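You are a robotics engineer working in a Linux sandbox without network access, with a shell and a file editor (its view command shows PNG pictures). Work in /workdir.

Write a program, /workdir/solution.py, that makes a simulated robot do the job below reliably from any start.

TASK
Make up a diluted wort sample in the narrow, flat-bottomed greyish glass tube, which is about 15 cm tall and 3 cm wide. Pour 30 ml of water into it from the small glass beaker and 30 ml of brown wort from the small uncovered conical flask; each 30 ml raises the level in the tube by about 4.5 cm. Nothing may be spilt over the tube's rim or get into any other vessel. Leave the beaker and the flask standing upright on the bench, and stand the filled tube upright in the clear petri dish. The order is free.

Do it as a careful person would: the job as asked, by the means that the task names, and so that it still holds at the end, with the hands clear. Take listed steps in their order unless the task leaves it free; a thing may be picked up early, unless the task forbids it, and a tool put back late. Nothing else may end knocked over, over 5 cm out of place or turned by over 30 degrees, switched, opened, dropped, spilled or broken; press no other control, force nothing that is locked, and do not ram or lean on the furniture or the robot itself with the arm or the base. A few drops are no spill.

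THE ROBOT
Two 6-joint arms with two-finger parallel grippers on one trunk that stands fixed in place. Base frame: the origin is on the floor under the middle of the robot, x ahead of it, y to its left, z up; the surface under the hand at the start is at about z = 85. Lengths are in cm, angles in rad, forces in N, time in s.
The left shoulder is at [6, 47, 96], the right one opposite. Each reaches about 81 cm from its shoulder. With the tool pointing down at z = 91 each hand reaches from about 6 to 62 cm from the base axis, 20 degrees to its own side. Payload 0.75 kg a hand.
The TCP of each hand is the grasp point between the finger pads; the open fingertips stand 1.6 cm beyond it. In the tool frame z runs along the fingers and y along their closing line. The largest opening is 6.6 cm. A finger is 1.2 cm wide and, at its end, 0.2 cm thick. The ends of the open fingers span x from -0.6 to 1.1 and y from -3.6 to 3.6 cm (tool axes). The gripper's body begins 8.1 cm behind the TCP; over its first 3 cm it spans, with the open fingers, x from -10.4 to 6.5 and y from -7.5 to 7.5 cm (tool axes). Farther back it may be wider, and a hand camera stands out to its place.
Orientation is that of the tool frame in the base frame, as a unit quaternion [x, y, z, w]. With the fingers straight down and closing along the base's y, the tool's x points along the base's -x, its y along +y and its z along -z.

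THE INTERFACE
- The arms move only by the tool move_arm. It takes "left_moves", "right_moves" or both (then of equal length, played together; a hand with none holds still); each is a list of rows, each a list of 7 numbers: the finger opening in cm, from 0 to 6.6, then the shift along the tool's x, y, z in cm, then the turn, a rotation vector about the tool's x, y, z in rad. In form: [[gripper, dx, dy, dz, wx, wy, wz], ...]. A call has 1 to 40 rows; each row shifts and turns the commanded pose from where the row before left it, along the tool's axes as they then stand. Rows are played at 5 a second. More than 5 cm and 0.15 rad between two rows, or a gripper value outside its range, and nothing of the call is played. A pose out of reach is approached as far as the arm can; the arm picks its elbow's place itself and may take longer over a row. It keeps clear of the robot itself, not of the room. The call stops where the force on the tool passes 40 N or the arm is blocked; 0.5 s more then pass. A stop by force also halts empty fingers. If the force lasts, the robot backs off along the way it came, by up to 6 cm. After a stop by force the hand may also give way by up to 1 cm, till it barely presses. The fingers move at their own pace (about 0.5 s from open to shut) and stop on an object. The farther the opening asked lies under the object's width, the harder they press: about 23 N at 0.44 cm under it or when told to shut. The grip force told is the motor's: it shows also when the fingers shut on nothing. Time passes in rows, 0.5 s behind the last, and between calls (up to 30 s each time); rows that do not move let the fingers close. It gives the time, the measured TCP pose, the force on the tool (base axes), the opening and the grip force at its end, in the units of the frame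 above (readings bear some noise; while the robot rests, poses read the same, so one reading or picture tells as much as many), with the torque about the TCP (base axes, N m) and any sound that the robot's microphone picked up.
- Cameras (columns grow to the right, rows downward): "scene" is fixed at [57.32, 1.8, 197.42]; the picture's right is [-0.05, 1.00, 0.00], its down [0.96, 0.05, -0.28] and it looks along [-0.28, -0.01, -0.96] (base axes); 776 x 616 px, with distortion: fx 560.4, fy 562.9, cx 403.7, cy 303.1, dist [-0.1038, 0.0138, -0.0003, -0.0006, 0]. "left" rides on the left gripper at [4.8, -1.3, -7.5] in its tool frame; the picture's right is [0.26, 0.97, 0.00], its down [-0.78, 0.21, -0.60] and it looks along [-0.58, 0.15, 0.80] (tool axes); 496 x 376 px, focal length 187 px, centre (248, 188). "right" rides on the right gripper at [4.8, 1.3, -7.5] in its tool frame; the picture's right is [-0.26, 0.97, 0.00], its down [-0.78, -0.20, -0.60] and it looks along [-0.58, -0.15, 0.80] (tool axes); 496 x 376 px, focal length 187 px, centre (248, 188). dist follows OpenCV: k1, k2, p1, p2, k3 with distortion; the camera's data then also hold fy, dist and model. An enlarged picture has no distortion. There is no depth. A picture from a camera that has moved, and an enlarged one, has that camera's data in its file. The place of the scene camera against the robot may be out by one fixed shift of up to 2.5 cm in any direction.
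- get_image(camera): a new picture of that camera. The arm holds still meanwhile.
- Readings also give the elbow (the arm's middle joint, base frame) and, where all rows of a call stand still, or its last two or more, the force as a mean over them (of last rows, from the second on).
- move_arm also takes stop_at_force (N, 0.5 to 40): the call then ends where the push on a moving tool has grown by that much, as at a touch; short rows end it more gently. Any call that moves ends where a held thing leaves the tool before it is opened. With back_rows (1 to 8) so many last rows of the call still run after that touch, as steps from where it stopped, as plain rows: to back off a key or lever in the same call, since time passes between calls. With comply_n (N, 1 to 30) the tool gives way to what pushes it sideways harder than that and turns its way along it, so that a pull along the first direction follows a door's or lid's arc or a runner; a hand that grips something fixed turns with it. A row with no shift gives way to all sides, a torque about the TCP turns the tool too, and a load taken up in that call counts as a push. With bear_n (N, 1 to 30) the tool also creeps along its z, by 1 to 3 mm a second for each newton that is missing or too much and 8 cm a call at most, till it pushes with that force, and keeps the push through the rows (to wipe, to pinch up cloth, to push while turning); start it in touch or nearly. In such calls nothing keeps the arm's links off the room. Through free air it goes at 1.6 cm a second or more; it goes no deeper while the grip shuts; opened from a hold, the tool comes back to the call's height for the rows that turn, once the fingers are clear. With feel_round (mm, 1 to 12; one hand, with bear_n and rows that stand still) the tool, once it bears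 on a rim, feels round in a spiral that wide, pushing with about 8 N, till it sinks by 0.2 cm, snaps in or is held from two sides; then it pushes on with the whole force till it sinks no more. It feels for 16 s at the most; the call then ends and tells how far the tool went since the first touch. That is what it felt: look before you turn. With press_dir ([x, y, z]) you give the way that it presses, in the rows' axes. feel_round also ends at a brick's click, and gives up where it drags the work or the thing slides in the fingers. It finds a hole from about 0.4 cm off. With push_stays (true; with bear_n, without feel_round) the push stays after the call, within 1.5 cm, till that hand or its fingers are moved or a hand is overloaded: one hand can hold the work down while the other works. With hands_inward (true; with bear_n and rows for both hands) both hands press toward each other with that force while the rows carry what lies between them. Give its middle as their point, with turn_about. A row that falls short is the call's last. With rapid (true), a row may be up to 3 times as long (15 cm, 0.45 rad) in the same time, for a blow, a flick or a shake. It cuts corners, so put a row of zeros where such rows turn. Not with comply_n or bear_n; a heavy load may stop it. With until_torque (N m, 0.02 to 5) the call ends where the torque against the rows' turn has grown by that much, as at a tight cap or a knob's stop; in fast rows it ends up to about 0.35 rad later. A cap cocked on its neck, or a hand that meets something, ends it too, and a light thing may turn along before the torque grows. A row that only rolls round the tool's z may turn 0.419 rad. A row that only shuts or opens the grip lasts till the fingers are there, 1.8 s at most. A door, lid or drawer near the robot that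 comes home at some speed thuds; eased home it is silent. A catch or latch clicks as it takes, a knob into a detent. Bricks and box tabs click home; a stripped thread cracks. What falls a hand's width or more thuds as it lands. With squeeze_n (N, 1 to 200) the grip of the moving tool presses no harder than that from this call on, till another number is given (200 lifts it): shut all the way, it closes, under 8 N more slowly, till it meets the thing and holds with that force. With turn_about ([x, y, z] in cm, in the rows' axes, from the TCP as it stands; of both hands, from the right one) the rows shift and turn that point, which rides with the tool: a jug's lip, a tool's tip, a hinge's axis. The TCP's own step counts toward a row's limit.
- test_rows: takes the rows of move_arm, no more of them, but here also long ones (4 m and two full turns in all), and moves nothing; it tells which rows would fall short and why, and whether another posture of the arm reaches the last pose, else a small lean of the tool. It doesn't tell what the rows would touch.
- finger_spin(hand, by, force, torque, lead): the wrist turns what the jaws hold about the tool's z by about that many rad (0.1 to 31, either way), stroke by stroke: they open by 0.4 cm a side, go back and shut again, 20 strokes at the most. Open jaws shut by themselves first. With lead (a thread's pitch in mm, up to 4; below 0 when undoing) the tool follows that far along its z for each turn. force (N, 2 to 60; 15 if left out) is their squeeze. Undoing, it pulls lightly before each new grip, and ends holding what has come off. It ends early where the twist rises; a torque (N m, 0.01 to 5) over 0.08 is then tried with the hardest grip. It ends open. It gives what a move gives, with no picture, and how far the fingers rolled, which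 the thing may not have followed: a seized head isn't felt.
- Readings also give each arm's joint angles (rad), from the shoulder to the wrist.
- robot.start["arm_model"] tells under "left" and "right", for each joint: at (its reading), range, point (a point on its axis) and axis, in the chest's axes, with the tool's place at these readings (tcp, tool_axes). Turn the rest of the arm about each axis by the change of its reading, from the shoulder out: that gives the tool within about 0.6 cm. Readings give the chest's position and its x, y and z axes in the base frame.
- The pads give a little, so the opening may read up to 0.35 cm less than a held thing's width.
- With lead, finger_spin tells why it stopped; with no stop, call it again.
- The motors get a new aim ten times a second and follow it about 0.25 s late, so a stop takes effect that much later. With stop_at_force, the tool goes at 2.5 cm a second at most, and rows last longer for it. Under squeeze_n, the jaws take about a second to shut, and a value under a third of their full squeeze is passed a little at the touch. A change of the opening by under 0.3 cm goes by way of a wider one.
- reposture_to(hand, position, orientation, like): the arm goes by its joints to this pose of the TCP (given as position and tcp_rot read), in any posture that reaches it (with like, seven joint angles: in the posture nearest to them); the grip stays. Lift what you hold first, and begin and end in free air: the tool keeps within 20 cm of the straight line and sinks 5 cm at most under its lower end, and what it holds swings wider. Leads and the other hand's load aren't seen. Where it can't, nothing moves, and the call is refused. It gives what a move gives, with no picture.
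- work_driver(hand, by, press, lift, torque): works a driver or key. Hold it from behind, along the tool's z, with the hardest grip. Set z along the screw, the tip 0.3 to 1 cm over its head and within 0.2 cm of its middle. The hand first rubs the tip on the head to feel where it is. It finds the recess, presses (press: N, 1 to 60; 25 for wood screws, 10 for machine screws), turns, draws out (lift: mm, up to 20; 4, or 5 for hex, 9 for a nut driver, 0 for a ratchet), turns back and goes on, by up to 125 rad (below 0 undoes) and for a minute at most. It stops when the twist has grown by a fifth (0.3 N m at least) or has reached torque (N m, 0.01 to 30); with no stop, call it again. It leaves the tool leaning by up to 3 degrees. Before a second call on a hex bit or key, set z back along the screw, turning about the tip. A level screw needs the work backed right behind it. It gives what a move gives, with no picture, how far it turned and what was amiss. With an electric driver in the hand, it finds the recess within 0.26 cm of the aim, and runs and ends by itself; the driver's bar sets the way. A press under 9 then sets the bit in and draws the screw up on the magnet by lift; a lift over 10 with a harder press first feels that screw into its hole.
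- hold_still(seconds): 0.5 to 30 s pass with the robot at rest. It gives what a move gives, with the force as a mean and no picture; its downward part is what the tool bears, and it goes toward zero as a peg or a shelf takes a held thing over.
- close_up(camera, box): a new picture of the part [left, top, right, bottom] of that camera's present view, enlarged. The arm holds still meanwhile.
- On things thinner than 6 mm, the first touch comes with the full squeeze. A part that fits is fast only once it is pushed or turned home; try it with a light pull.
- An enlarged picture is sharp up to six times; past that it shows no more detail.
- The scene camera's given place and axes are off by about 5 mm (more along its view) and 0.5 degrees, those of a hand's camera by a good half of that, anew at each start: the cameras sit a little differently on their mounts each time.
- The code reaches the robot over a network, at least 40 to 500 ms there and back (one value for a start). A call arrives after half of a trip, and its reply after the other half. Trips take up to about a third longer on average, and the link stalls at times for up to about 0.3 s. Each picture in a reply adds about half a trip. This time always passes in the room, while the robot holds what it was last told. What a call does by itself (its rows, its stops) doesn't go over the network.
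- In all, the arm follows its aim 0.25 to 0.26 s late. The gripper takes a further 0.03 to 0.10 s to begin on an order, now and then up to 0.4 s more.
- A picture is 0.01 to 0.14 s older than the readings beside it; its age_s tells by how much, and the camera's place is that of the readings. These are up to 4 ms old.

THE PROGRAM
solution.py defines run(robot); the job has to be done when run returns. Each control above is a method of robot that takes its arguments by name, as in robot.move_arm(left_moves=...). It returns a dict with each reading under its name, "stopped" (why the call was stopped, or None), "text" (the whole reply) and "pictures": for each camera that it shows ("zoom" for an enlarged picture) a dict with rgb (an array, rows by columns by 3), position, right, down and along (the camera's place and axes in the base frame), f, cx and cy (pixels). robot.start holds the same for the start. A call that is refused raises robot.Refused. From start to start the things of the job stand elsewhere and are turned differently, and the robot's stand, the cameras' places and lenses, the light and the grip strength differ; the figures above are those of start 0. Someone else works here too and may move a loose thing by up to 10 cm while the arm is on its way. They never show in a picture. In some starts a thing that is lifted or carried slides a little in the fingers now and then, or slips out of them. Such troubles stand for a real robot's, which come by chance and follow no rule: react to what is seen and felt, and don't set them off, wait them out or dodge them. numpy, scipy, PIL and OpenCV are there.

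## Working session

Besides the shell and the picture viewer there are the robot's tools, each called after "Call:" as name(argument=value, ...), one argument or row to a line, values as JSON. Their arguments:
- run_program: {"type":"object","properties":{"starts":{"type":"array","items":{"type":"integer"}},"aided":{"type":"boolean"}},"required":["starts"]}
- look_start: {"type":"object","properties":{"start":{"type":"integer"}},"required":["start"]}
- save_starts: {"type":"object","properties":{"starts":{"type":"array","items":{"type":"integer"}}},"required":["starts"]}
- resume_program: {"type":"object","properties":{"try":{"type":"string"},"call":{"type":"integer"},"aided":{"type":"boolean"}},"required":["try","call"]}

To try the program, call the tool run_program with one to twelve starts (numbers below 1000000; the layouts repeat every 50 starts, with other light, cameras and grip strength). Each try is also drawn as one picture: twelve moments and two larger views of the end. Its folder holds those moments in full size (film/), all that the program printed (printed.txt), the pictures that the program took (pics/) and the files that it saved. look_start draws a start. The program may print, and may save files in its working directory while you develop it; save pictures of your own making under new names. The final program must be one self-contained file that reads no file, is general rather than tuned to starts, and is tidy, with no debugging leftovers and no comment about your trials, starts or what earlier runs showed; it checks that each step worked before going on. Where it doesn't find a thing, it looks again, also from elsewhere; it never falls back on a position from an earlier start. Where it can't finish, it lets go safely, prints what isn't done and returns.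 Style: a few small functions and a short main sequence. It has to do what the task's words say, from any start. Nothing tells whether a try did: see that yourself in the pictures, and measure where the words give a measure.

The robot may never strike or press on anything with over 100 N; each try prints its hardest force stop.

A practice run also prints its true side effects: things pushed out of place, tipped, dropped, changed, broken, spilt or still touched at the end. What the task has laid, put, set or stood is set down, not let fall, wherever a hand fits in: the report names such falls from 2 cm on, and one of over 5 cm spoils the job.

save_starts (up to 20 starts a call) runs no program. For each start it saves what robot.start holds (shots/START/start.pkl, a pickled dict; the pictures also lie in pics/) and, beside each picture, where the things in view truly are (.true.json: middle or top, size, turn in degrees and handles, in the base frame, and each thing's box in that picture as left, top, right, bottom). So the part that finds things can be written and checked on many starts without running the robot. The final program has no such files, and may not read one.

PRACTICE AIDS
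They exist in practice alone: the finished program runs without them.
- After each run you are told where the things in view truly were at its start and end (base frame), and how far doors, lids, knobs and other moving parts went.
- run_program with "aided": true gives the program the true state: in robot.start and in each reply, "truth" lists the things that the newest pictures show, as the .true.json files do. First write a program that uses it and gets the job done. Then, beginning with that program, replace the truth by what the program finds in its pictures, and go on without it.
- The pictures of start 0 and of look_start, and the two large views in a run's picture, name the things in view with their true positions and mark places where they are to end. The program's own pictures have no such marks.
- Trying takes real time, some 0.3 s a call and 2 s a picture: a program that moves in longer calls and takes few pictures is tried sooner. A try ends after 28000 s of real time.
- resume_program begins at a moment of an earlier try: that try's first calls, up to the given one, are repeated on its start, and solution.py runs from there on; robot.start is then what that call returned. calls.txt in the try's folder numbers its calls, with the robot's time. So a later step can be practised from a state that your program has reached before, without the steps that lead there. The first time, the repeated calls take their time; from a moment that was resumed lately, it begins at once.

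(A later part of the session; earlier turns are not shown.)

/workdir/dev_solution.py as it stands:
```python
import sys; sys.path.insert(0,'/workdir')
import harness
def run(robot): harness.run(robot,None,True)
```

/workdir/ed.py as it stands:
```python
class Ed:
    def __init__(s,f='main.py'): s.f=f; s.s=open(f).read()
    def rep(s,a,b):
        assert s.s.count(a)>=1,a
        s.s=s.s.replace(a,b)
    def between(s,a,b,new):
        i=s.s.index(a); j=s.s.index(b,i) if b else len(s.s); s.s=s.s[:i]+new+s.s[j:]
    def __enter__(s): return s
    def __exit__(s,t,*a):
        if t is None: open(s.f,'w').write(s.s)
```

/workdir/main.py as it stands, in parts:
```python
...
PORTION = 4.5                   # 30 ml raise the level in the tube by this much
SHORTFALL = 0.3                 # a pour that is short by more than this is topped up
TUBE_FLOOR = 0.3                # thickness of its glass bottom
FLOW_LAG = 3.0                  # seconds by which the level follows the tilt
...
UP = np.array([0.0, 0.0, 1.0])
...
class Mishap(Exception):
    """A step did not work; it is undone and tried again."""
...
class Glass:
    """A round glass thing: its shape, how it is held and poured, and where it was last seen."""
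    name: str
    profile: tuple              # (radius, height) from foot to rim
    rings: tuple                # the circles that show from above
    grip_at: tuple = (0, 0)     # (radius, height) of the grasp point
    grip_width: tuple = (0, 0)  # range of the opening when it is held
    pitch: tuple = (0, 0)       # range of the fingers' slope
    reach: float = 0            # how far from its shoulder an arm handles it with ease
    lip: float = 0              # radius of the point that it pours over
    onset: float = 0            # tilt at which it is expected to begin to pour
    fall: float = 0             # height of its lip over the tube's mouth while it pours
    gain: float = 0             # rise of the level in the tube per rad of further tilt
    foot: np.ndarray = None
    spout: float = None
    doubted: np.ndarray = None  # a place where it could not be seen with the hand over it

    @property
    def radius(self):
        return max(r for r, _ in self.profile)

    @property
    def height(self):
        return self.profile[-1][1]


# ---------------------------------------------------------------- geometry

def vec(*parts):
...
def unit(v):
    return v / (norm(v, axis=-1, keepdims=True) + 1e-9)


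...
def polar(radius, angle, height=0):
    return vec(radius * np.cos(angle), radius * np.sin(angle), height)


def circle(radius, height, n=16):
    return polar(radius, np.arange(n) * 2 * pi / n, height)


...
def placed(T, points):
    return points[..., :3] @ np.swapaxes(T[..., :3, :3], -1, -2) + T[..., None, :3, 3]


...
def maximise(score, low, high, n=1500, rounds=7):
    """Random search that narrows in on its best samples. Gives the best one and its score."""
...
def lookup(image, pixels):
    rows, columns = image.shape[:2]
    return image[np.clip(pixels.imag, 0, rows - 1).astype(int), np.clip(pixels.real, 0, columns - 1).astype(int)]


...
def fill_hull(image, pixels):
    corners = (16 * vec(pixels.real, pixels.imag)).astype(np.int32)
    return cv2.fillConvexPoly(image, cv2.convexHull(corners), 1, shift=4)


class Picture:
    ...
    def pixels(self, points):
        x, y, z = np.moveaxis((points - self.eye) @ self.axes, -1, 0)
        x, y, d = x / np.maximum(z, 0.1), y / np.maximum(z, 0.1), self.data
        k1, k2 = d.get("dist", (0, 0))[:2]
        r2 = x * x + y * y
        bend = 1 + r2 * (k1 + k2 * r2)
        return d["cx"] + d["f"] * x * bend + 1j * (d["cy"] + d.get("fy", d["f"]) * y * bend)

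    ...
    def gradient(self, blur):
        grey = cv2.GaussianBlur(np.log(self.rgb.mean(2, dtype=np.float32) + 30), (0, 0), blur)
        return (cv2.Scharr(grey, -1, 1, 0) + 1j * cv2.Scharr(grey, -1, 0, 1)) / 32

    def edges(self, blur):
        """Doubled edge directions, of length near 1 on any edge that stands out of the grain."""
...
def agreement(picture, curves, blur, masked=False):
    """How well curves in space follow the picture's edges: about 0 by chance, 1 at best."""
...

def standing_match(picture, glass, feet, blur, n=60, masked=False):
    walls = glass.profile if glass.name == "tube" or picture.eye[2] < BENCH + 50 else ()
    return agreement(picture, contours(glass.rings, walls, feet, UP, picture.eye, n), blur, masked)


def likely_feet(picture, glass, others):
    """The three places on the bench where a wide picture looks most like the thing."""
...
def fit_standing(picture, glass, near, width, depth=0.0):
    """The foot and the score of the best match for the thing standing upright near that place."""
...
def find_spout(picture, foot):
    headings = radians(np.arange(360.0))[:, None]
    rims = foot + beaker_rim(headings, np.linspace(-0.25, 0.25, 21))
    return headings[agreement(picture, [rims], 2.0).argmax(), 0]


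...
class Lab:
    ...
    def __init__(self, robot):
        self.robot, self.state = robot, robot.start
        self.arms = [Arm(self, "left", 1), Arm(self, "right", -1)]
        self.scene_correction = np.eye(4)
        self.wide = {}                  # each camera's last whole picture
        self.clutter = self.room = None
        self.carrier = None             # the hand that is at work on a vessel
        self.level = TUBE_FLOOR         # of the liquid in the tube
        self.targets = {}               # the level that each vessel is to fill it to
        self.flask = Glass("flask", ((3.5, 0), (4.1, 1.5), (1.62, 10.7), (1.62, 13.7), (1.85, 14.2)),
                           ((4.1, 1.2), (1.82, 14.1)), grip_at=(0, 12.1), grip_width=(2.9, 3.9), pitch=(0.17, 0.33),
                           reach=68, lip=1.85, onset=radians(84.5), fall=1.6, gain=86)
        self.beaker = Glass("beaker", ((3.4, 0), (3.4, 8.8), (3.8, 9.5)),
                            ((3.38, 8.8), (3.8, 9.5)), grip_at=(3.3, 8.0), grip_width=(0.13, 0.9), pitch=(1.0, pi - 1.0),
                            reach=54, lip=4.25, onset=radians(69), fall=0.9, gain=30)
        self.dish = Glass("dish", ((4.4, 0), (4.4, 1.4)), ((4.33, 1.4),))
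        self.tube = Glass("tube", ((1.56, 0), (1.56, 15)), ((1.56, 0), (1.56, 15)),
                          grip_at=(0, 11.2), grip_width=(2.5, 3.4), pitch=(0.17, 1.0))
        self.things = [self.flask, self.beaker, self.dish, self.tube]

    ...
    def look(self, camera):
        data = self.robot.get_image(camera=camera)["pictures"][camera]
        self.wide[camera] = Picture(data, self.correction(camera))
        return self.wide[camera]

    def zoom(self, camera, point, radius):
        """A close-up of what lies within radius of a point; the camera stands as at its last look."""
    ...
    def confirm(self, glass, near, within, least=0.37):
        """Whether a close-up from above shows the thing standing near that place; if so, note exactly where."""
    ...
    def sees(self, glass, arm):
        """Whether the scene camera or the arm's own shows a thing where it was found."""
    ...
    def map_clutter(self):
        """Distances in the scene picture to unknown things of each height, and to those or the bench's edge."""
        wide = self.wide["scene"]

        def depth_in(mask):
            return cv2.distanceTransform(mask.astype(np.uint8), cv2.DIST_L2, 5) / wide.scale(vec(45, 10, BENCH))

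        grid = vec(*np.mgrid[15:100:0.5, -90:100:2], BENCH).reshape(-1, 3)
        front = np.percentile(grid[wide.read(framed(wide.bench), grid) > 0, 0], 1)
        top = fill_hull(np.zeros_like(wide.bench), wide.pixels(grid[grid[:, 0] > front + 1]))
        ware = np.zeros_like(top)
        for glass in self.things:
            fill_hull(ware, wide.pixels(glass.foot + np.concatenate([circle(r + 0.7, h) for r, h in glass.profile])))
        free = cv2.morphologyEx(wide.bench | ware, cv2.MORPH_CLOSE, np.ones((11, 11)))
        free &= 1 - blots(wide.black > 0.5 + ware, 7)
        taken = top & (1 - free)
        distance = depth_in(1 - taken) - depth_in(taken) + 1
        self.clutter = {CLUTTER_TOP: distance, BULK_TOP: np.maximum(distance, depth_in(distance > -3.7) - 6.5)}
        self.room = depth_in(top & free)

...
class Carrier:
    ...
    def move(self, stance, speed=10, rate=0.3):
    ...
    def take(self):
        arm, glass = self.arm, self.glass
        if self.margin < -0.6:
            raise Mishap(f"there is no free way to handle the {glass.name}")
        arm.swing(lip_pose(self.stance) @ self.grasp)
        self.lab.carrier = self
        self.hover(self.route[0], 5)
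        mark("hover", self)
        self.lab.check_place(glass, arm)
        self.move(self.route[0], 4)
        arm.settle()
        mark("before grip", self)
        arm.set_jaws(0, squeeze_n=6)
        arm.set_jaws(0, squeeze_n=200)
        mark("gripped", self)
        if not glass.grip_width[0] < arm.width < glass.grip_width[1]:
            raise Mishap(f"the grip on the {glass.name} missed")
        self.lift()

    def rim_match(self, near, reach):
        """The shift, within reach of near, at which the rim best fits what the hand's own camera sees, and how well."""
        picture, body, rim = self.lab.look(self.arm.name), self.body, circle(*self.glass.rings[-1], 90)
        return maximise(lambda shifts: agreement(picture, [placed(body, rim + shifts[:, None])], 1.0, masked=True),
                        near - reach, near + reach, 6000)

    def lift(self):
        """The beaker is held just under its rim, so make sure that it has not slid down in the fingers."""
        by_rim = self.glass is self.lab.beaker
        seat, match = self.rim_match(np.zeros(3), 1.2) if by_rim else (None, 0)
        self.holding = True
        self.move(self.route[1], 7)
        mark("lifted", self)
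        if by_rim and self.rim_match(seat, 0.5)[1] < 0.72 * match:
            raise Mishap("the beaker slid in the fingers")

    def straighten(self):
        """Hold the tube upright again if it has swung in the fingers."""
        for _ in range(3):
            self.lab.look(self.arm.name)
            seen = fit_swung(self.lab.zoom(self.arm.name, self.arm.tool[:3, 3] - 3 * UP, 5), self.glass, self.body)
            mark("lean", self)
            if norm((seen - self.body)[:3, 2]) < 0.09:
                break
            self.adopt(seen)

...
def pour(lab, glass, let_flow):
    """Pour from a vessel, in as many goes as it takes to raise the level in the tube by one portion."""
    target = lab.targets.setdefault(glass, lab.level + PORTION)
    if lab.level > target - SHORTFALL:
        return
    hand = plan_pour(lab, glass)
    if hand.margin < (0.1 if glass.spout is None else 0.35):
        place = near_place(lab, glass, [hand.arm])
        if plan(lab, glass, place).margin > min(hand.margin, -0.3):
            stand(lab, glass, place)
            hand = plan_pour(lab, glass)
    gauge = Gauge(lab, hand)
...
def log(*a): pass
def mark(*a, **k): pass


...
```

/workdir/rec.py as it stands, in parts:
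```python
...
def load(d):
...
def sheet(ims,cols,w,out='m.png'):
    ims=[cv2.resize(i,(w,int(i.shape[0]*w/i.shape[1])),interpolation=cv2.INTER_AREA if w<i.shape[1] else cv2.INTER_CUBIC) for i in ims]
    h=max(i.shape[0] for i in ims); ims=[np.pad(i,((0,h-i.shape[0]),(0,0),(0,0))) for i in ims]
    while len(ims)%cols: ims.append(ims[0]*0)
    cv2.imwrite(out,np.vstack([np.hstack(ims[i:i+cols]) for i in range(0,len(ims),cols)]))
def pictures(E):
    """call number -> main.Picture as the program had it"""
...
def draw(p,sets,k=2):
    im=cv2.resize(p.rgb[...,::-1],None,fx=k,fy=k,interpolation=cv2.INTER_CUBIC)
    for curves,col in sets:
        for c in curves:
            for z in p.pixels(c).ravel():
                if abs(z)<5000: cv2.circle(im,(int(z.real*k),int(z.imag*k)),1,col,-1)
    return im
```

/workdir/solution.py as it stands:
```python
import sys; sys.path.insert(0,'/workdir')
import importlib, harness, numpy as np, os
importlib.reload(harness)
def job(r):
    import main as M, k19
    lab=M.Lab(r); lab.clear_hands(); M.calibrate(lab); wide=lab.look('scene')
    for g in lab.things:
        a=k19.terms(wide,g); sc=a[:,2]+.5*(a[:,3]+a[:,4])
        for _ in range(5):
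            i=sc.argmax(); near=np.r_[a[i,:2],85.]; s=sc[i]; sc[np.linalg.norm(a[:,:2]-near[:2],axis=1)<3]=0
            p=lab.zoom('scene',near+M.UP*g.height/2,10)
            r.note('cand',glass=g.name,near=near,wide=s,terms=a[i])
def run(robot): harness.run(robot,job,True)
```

```bash
cd /workdir && python3 - <<'E'
from ed import Ed
with Ed() as e:
    e.between("    def confirm(","    def sees(",'''    def confirm(self, glass, places, within, least=0.37):
        """Whether close-ups from above show the thing standing near one of the places; if so, note where it fits best."""
        radius, height = glass.rings[-1]
        halves = polar(radius, np.arange(8)[:, None] * pi / 4 + np.linspace(0, pi, 31), height)
        best = least
        for near in places:
            picture = self.zoom("scene", near + UP * glass.height / 2, 7 + within)
            foot, score = fit_standing(picture, glass, near, within + 2)
            rim_all_round = agreement(picture, [foot + halves], 2.0).min() > 0.12
            if score > best and rim_all_round and norm(foot - near) < within:
                best, glass.foot = score, foot
                glass.spout = find_spout(picture, foot) if glass is self.beaker else None
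        return best > least

''')
    e.rep("not self.confirm(glass, glass.foot, 2.5, 0.29)","not self.confirm(glass, [glass.foot], 2.5, 0.29)")
    e.rep("if not any(self.confirm(glass, foot, width) for foot in likely_feet(wide, glass, others)):","if not self.confirm(glass, likely_feet(wide, glass, others), width):")
E
cat > k23.py <<'E'
import rec,glob,numpy as np,main as M,k16,sys,cv2
from main import *
L=k16.lab(); g=L.beaker; rim=circle(*g.rings[-1],90)
def pairs(pats):
  for d in sorted(sum((glob.glob('runs/'+p+'*') for p in pats),[])):
    E=rec.load(d); P=rec.pictures(E); marks=[e for e in E if e['call']=='mark' and e['mark'] in('gripped','lifted') and e['glass']=='beaker']
    for a,b in zip(marks,marks[1:]):
        if (a['mark'],b['mark'])==('gripped','lifted'):
            dz=[np.array(x['truth']['beaker']['centre'])[2]-x['tool'][2,3] for x in (a,b)]
            pa,pb=P[a['n']+1](),P[b['n']+1]()
            yield d[5:],a['n'],pa,a['believed'],pb,b['believed'],pb.truth['beaker']['centre'][2]-b['tool'][2,3]-pa.truth['beaker']['centre'][2]+a['tool'][2,3]
def rm(picture,body,near,reach):
    return maximise(lambda shifts: agreement(picture, [placed(body, rim + shifts[:, None])], 1.0, masked=True),near - reach, near + reach, 6000)
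if __name__=='__main__':
  ims=[]
  for d,n,pa,A,pb,B,dz in pairs(['043']):
    s,m=rm(pa,A,np.zeros(3),1.2); s2,m2=rm(pb,B,s,.5); s3,m3=rm(pb,B,0*s,1.2)
    print(d,n,round(dz,1),s,round(m,2),s2,round(m2,2),s3,round(m3,2))
    if m2<.8*m: ims+=[rec.draw(pa,[([placed(A,rim+s)],(0,0,255))]),rec.draw(pb,[([placed(B,rim+s2)],(0,0,255))]),cv2.cvtColor((pb.shown*255).astype(np.uint8),cv2.COLOR_GRAY2BGR)]
  rec.sheet(ims,3,560)
E
python3 k23.py
```

```text
043_start4003 204 0.1 [ 0.55 -0.49 -0.97] 0.74 [ 0.52 -0.89 -1.33] 0.49 [ 0.54 -0.76 -1.2 ] 0.45
043_start4003 241 0.1 [ 0.18 -0.55 -0.84] 0.74 [ 0.26 -0.83 -1.09] 0.45 [ 0.28 -0.85 -1.13] 0.45
043_start4003 282 -0.0 [ 0.26 -0.04 -0.66] 0.77 [ 0.18 -0.49 -1.16] 0.59 [ 0.18 -0.54 -1.18] 0.59
043_start4006 225 0.0 [ 0.36 -0.37  0.39] 0.76 [-0.07 -0.63  0.63] 0.72 [ 0.39 -0.3   0.18] 0.69
043_start4011 60 0.2 [-0.25  0.13  0.18] 0.78 [-0.01  0.29  0.24] 0.77 [-0.02  0.3   0.26] 0.77
043_start4011 255 -0.0 [-0.08 -0.01  0.19] 0.73 [ 0.01 -0.04  0.12] 0.65 [ 0.01 -0.03  0.13] 0.66
043_start4016 226 0.0 [-0.03 -0.    0.41] 0.68 [-0.01  0.06  0.33] 0.69 [-0.01  0.06  0.34] 0.68
043_start4020 204 -0.1 [-0.01 -0.11  0.41] 0.84 [ 0.2  -0.1  -0.01] 0.77 [ 0.2  -0.1  -0.01] 0.77
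043_start4027 66 0.1 [ 0.02 -0.69  1.  ] 0.57 [ 0.24 -0.72  0.82] 0.64 [ 0.2  -0.75  0.84] 0.63
043_start4027 235 -0.0 [-0.09 -0.42 -0.65] 0.72 [-0.07 -0.26 -0.47] 0.65 [-0.06 -0.29 -0.51] 0.65
043_start4033 209 0.1 [-0.22  0.35  0.7 ] 0.69 [-0.04  0.7   0.9 ] 0.7 [0.03 0.12 0.53] 0.64
043_start4034 194 -0.0 [ 0.31  0.47 -0.76] 0.68 [ 0.28  0.51 -0.83] 0.73 [ 0.28  0.52 -0.84] 0.73
043_start4036 56 0.0 [ 0.73 -0.97 -0.99] 0.61 [ 0.29 -0.73 -0.53] 0.57 [ 0.28 -0.76 -0.56] 0.57
043_start4036 223 -0.0 [-0.1   0.5   0.61] 0.8 [-0.04  0.    0.13] 0.5 [ 0.13 -0.59 -1.18] 0.63
043_start4036 260 0.1 [ 0.28 -0.63 -0.69] 0.81 [ 0.02 -0.83 -1.19] 0.61 [ 0.03 -0.84 -1.2 ] 0.62
```

View /workdir/m.png

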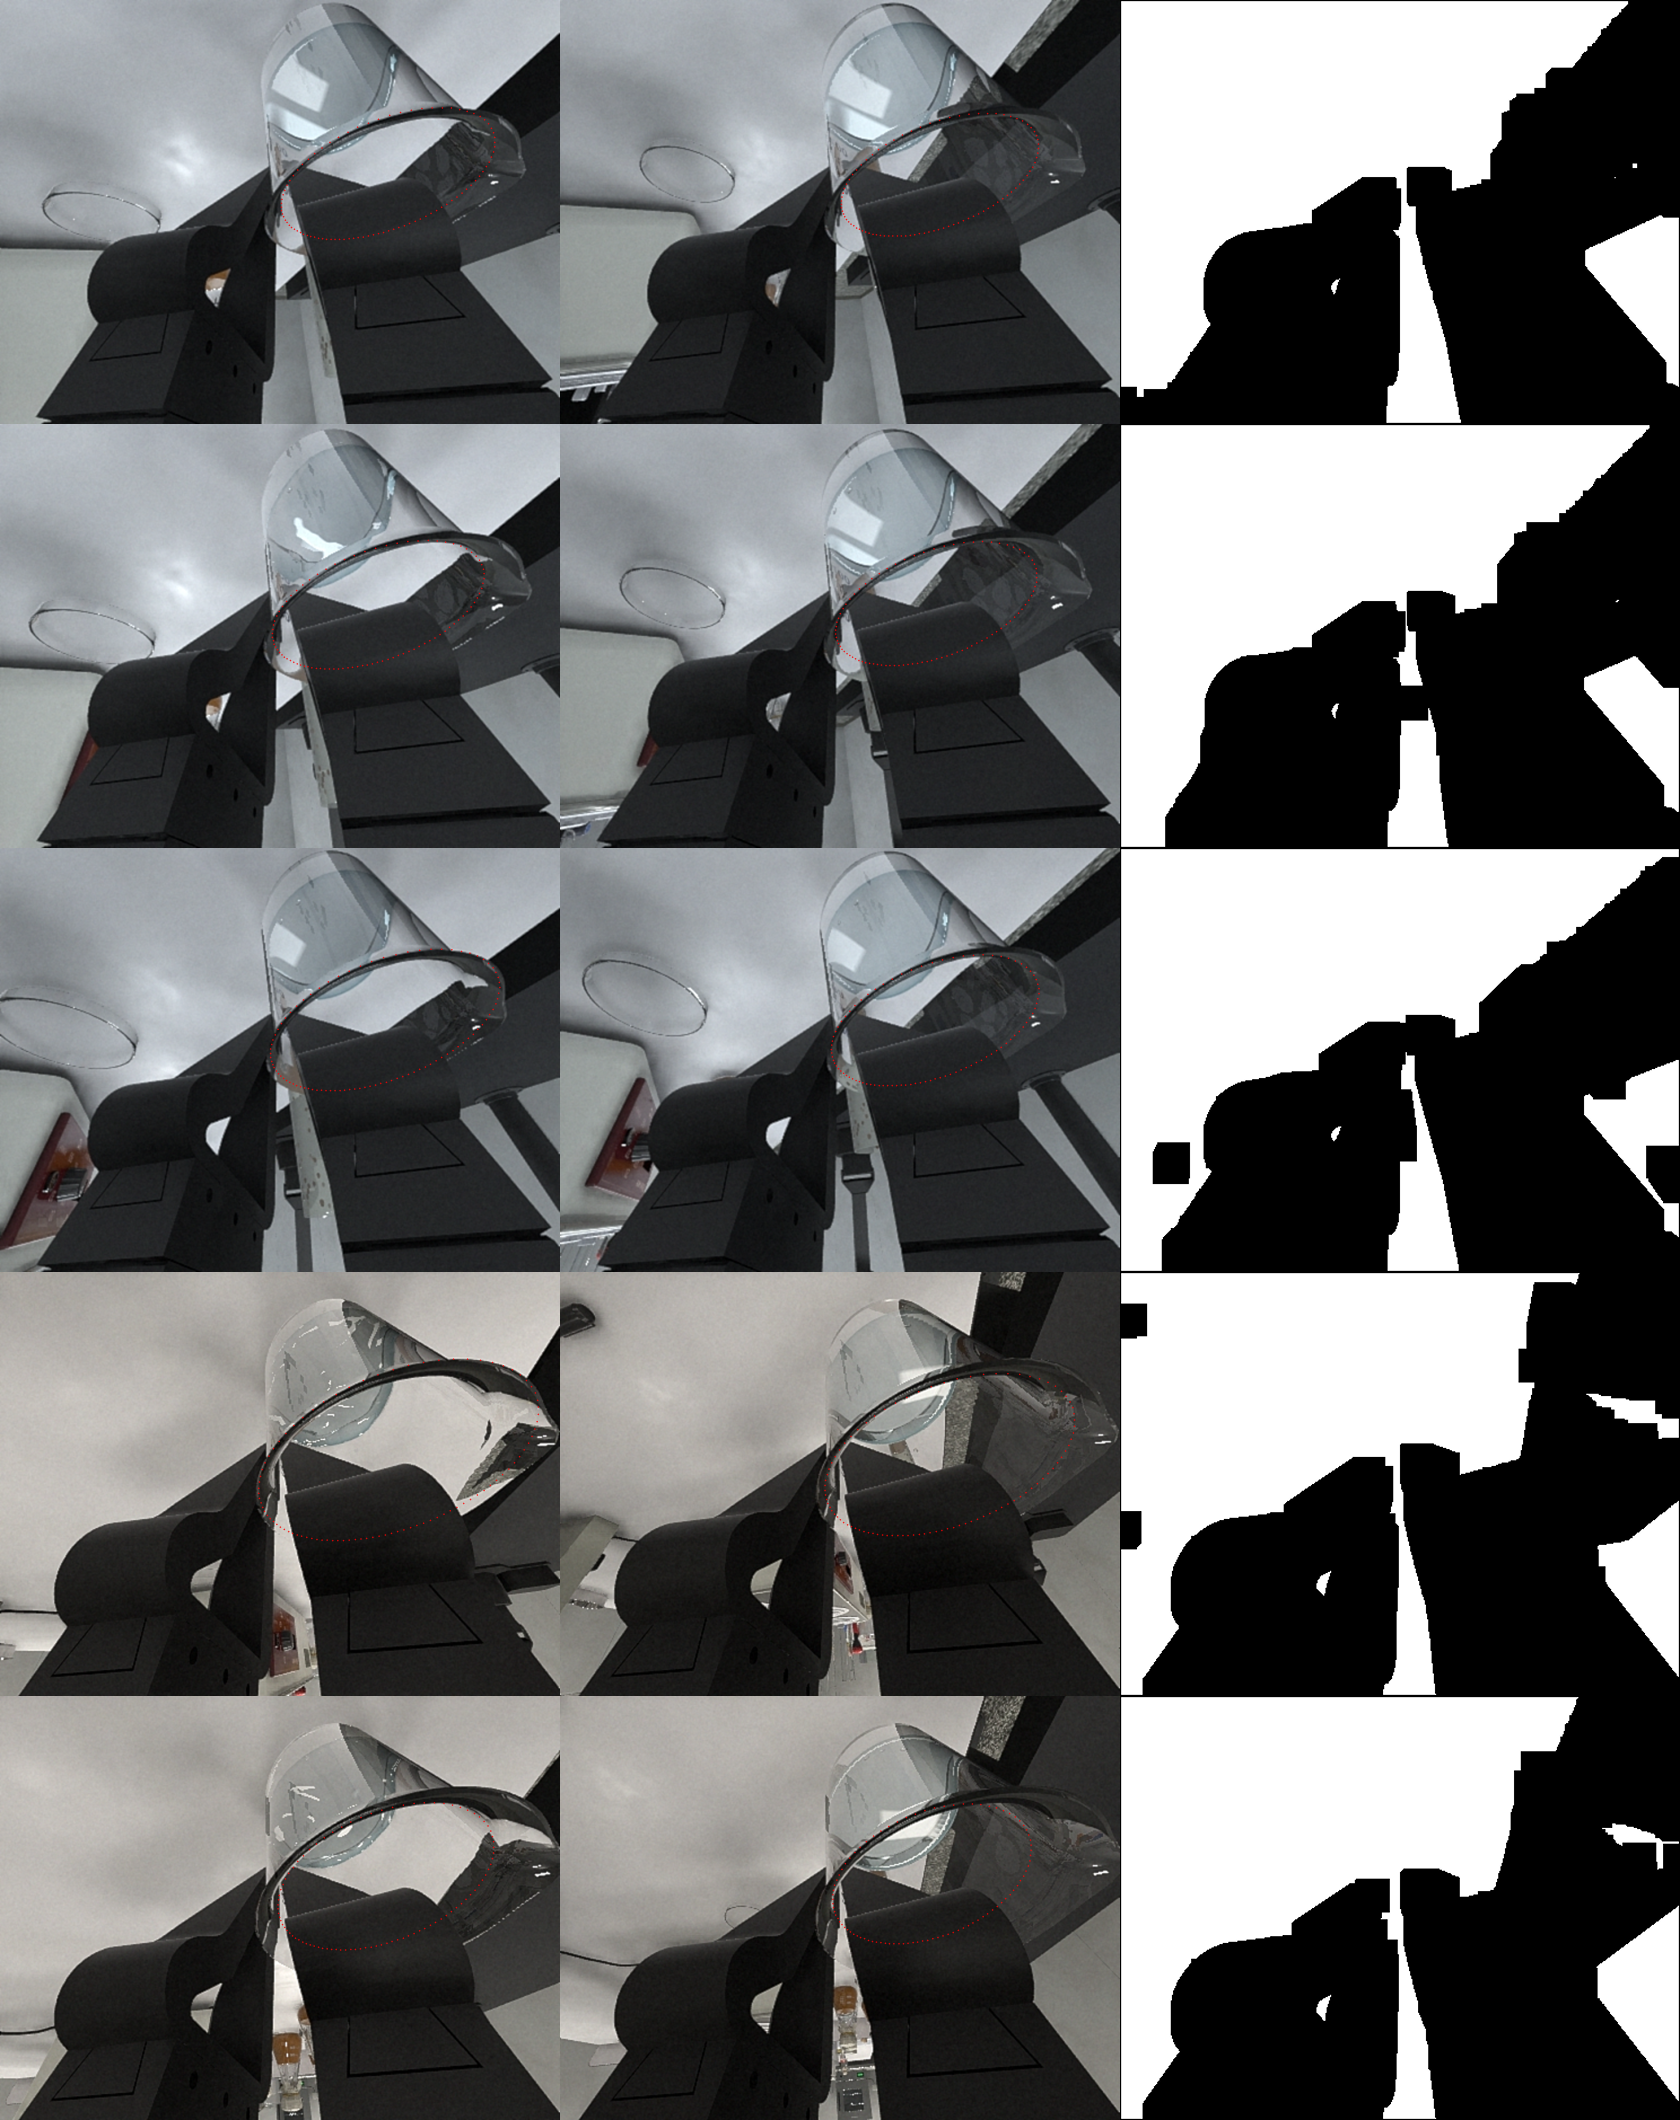

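```bash
cd /workdir && cat > k24.py <<'E'
import k23,numpy as np,cv2,rec
from main import *
g=k23.g; rows=[]
for d,n,pa,A,pb,B,dz in k23.pairs(['040','042','043']):
    r=[]
    hull=fill_hull(np.zeros_like(pa.shown),pa.pixels(placed(A,np.concatenate([circle(*ring) for ring in g.profile]))))
    m=hull*pa.shown*pb.shown>0
    for blur in (1.5,3,5):
        a,b=pa.edges(blur)[m],pb.edges(blur)[m]; r.append(np.vdot(a,b).real/norm(a)/norm(b))
    for blur in (2,4):
        a,b=pa.gradient(blur)[m],pb.gradient(blur)[m]; r.append(np.vdot(a,b).real/norm(a)/norm(b))
    # slide by sampling the wall
    for blur in (1.5,):
      for hs in (np.arange(8.3,10.6,.1),):
        ang=np.arctan2(*placed(inv(A),pa.eye[None])[0,1::-1])+np.linspace(-.9,.9,40)
        band=polar(3.8,ang,hs[:,None]).reshape(-1,3)
        def read(p,T,s): 
            z=p.pixels(placed(T,band-s[...,None,None]*UP)); return lookup(p.gradient(blur)*p.shown,z)
        S=np.arange(-.5,4,.05); a=read(pa,A,np.array(0.)); b=read(pb,B,S); c=(b@a.conj()).real/norm(a)/norm(b,axis=1)
        r+=[S[c.argmax()],c.max()]
    rows.append((dz,*r))
rows=np.array(sorted(rows)); print(rows[rows[:,0]<-.6]); u=rows[rows[:,0]>-.6]; print(len(u)); print(np.percentile(u,[0,5,50,95,100],axis=0))
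E
python3 k24.py
```

```text
[[-4.08  0.05  0.05  0.06  0.23  0.38 -0.    0.21]
 [-3.72  0.01  0.02  0.05 -0.02 -0.04  3.3   0.17]
 [-3.6   0.06  0.07  0.09  0.25  0.38 -0.5   0.06]
 [-3.44  0.07  0.1   0.16  0.07  0.23  3.95  0.13]
 [-3.33  0.13  0.19  0.27 -0.   -0.01 -0.    0.22]
 [-3.17  0.1   0.12  0.14  0.07  0.12  3.15  0.34]
 [-2.27  0.03  0.04  0.07  0.1   0.21  2.05  0.32]
 [-1.94  0.17  0.21  0.28 -0.05 -0.04  1.1   0.4 ]
 [-1.88  0.16  0.21  0.27 -0.09 -0.09  1.55  0.45]
 [-1.82  0.09  0.14  0.22  0.02  0.01  1.5   0.43]
 [-1.68  0.33  0.41  0.5  -0.04  0.11  0.85  0.83]
 [-1.64  0.35  0.49  0.61  0.06  0.22  3.95 -0.09]
 [-1.54  0.04  0.1   0.23 -0.06 -0.16  1.25  0.74]
 [-1.45  0.2   0.25  0.31  0.04  0.09  1.2   0.52]
 [-1.28  0.23  0.28  0.35  0.25  0.43  1.15  0.41]
 [-1.26  0.2   0.29  0.43 -0.07 -0.1   0.95  0.62]
 [-1.05  0.57  0.67  0.77  0.15  0.37  0.8   0.24]]
40
[[-0.1   0.39  0.51  0.64 -0.07  0.16 -0.3   0.36]
 [-0.09  0.56  0.67  0.73  0.24  0.47 -0.16  0.51]
 [ 0.    0.76  0.85  0.9   0.78  0.83 -0.    0.81]
 [ 0.14  0.89  0.94  0.96  0.96  0.97  0.2   0.95]
 [ 0.26  0.93  0.97  0.98  0.98  0.98  0.4   0.97]]
```

```bash
cd /workdir && python3 - <<'E'
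from ed import Ed
with Ed() as e:
    e.between("    def rim_match(","    def straighten(",'''    def lift_by_rim(self):
        """Lift a vessel that has little room to slide, and see that it still sits as it was gripped."""
        before = self.lab.look(self.arm.name)
        self.move(self.route[1], 7)
        if likeness(before, self.lab.look(self.arm.name), placed(self.body, self.glass.hull())) < 0.45:
            raise Mishap(f"the {self.glass.name} slid in the fingers")

''')
    e.rep('''        self.lift()
''','''        self.holding = True
        if glass is self.lab.beaker:
            self.lift_by_rim()
        else:
            self.move(self.route[1], 7)
        mark("lifted", self)
''')
    e.rep('''def standing_match(''','''def likeness(before, after, points):
    """How alike two pictures' edges are within the outline of some points: about 0 by chance, 1 at best."""
    inside = fill_hull(np.zeros_like(after.shown), after.pixels(points)) * before.shown * after.shown > 0
    return np.vdot(*(unit(picture.edges(3.0)[inside]) for picture in (before, after))).real


def standing_match(''')
    e.rep('''        return self.profile[-1][1]
''','''        return self.profile[-1][1]

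    def hull(self, margin=0.0):
        return np.concatenate([circle(r + margin, h) for r, h in self.profile])
''')
    e.rep("glass.foot + np.concatenate([circle(r + 0.7, h) for r, h in glass.profile])","glass.foot + glass.hull(0.7)")
E
cat > k25.py <<'E'
import glob,re,sys
for d in sorted(sum((glob.glob('runs/'+p+'*') for p in sys.argv[1:]),[])):
    t=open(d+'/log.txt').read()
    f=re.findall(r'final level (\S+) flask',t); b=re.findall(r'final level (\S+) beaker',t)
    if len(f)>1: print(d,f,b)
E
python3 k25.py 022 023 025 028 033 034 037 038 043; for r in 034 037 038 043; do for d in runs/$r*; do grep -m1 "final level.* flask" $d/log.txt | awk '{printf "%s ", $6}'; done; done; echo; grep -h "Done" runs/03[478]*/printed.txt runs/043*/printed.txt | awk '{printf "%s ", $(NF-1)}'; grep -E "level|~" runs/043_start4011/log.txt | awk '/final level 4.45/{on=1} on{print $1,$2,$4,$5,$6,$7,$8,$9,$10,$11} /final level 5.60/{exit}'
```

```text
runs/025_start425 ['4.35', '5.10'] ['7.25', '9.10', '10.05']
runs/037_start2115 ['1.90', '5.05'] ['6.80', '9.15']
runs/038_start3387 ['4.45', '5.25'] ['7.20', '9.20']
runs/043_start4011 ['4.45', '5.60'] ['7.15', '9.35', '10.10']
4.70 4.95 4.75 4.95 4.60 4.45 4.65 4.95 4.80 4.90 4.60 4.50 1.90 5.40 4.75 4.45 5.05 4.90 4.50 4.45 4.50 4.65 4.50 4.70 4.95 4.65 4.95 4.45 4.85 4.70 5.00 4.80 4.45 4.70 4.55 4.75 4.95 5.00 4.65 
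9.4 9.1 9.6 9.1 9.7 9.2 9.6 9.5 9.4 9.5 8.9 9.1 9.2 9.8 9.4 9.0 9.8 9.6 9.1 8.6 9.0 9.1 9.4 9.8 9.4 9.3 9.6 9.4 9.5 9.8 9.6 10.3 9.2 9.1 9.4 9.4 9.4 9.3 #207 t=400 final level 4.45 flask w=3.31 tilt 70.6 true
#208 t=402 ~ flask w=3.31 tilt 85.8 true 85 true-believed
#210 t=403 level 4.35 flask w=3.31 tilt 86.2 true 86
#211 t=405 ~ flask w=3.31 tilt 86.9 true 86 true-believed
#212 t=405 level 8.60 flask w=3.31 tilt 86.9 true 86
#213 t=406 ~ flask w=3.31 tilt 79.9 true 79 true-believed
#214 t=408 ~ flask w=3.31 tilt 72.0 true 72 true-believed
#217 t=412 level 8.55 flask w=3.31 tilt 71.6 true 71
#219 t=415 level 5.60 flask w=3.31 tilt 71.4 true 71
#221 t=418 level 5.60 flask w=3.31 tilt 71.4 true 71
#221 t=418 final level 5.60 flask w=3.31 tilt 71.4 true
```

```bash
cd /workdir && python3 - <<'E'
from ed import Ed
with Ed() as e:
    e.rep("SHORTFALL = 0.3                 # a pour that is short by more than this is topped up\n","")
    e.rep('''    foot: np.ndarray = None
''','''    shortfall: float = 0        # a pour that is short by more than this is worth topping up
    foot: np.ndarray = None
''')
    e.rep("fall=1.6, gain=86)","fall=1.6, gain=86, shortfall=0.5)")
    e.rep("fall=0.9, gain=30)","fall=0.9, gain=30, shortfall=0.3)")
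    e.rep("target - SHORTFALL","target - glass.shortfall")
E
cp main.py main_v16.py; cp dev_solution.py solution.py
```

```text
(no output)
```

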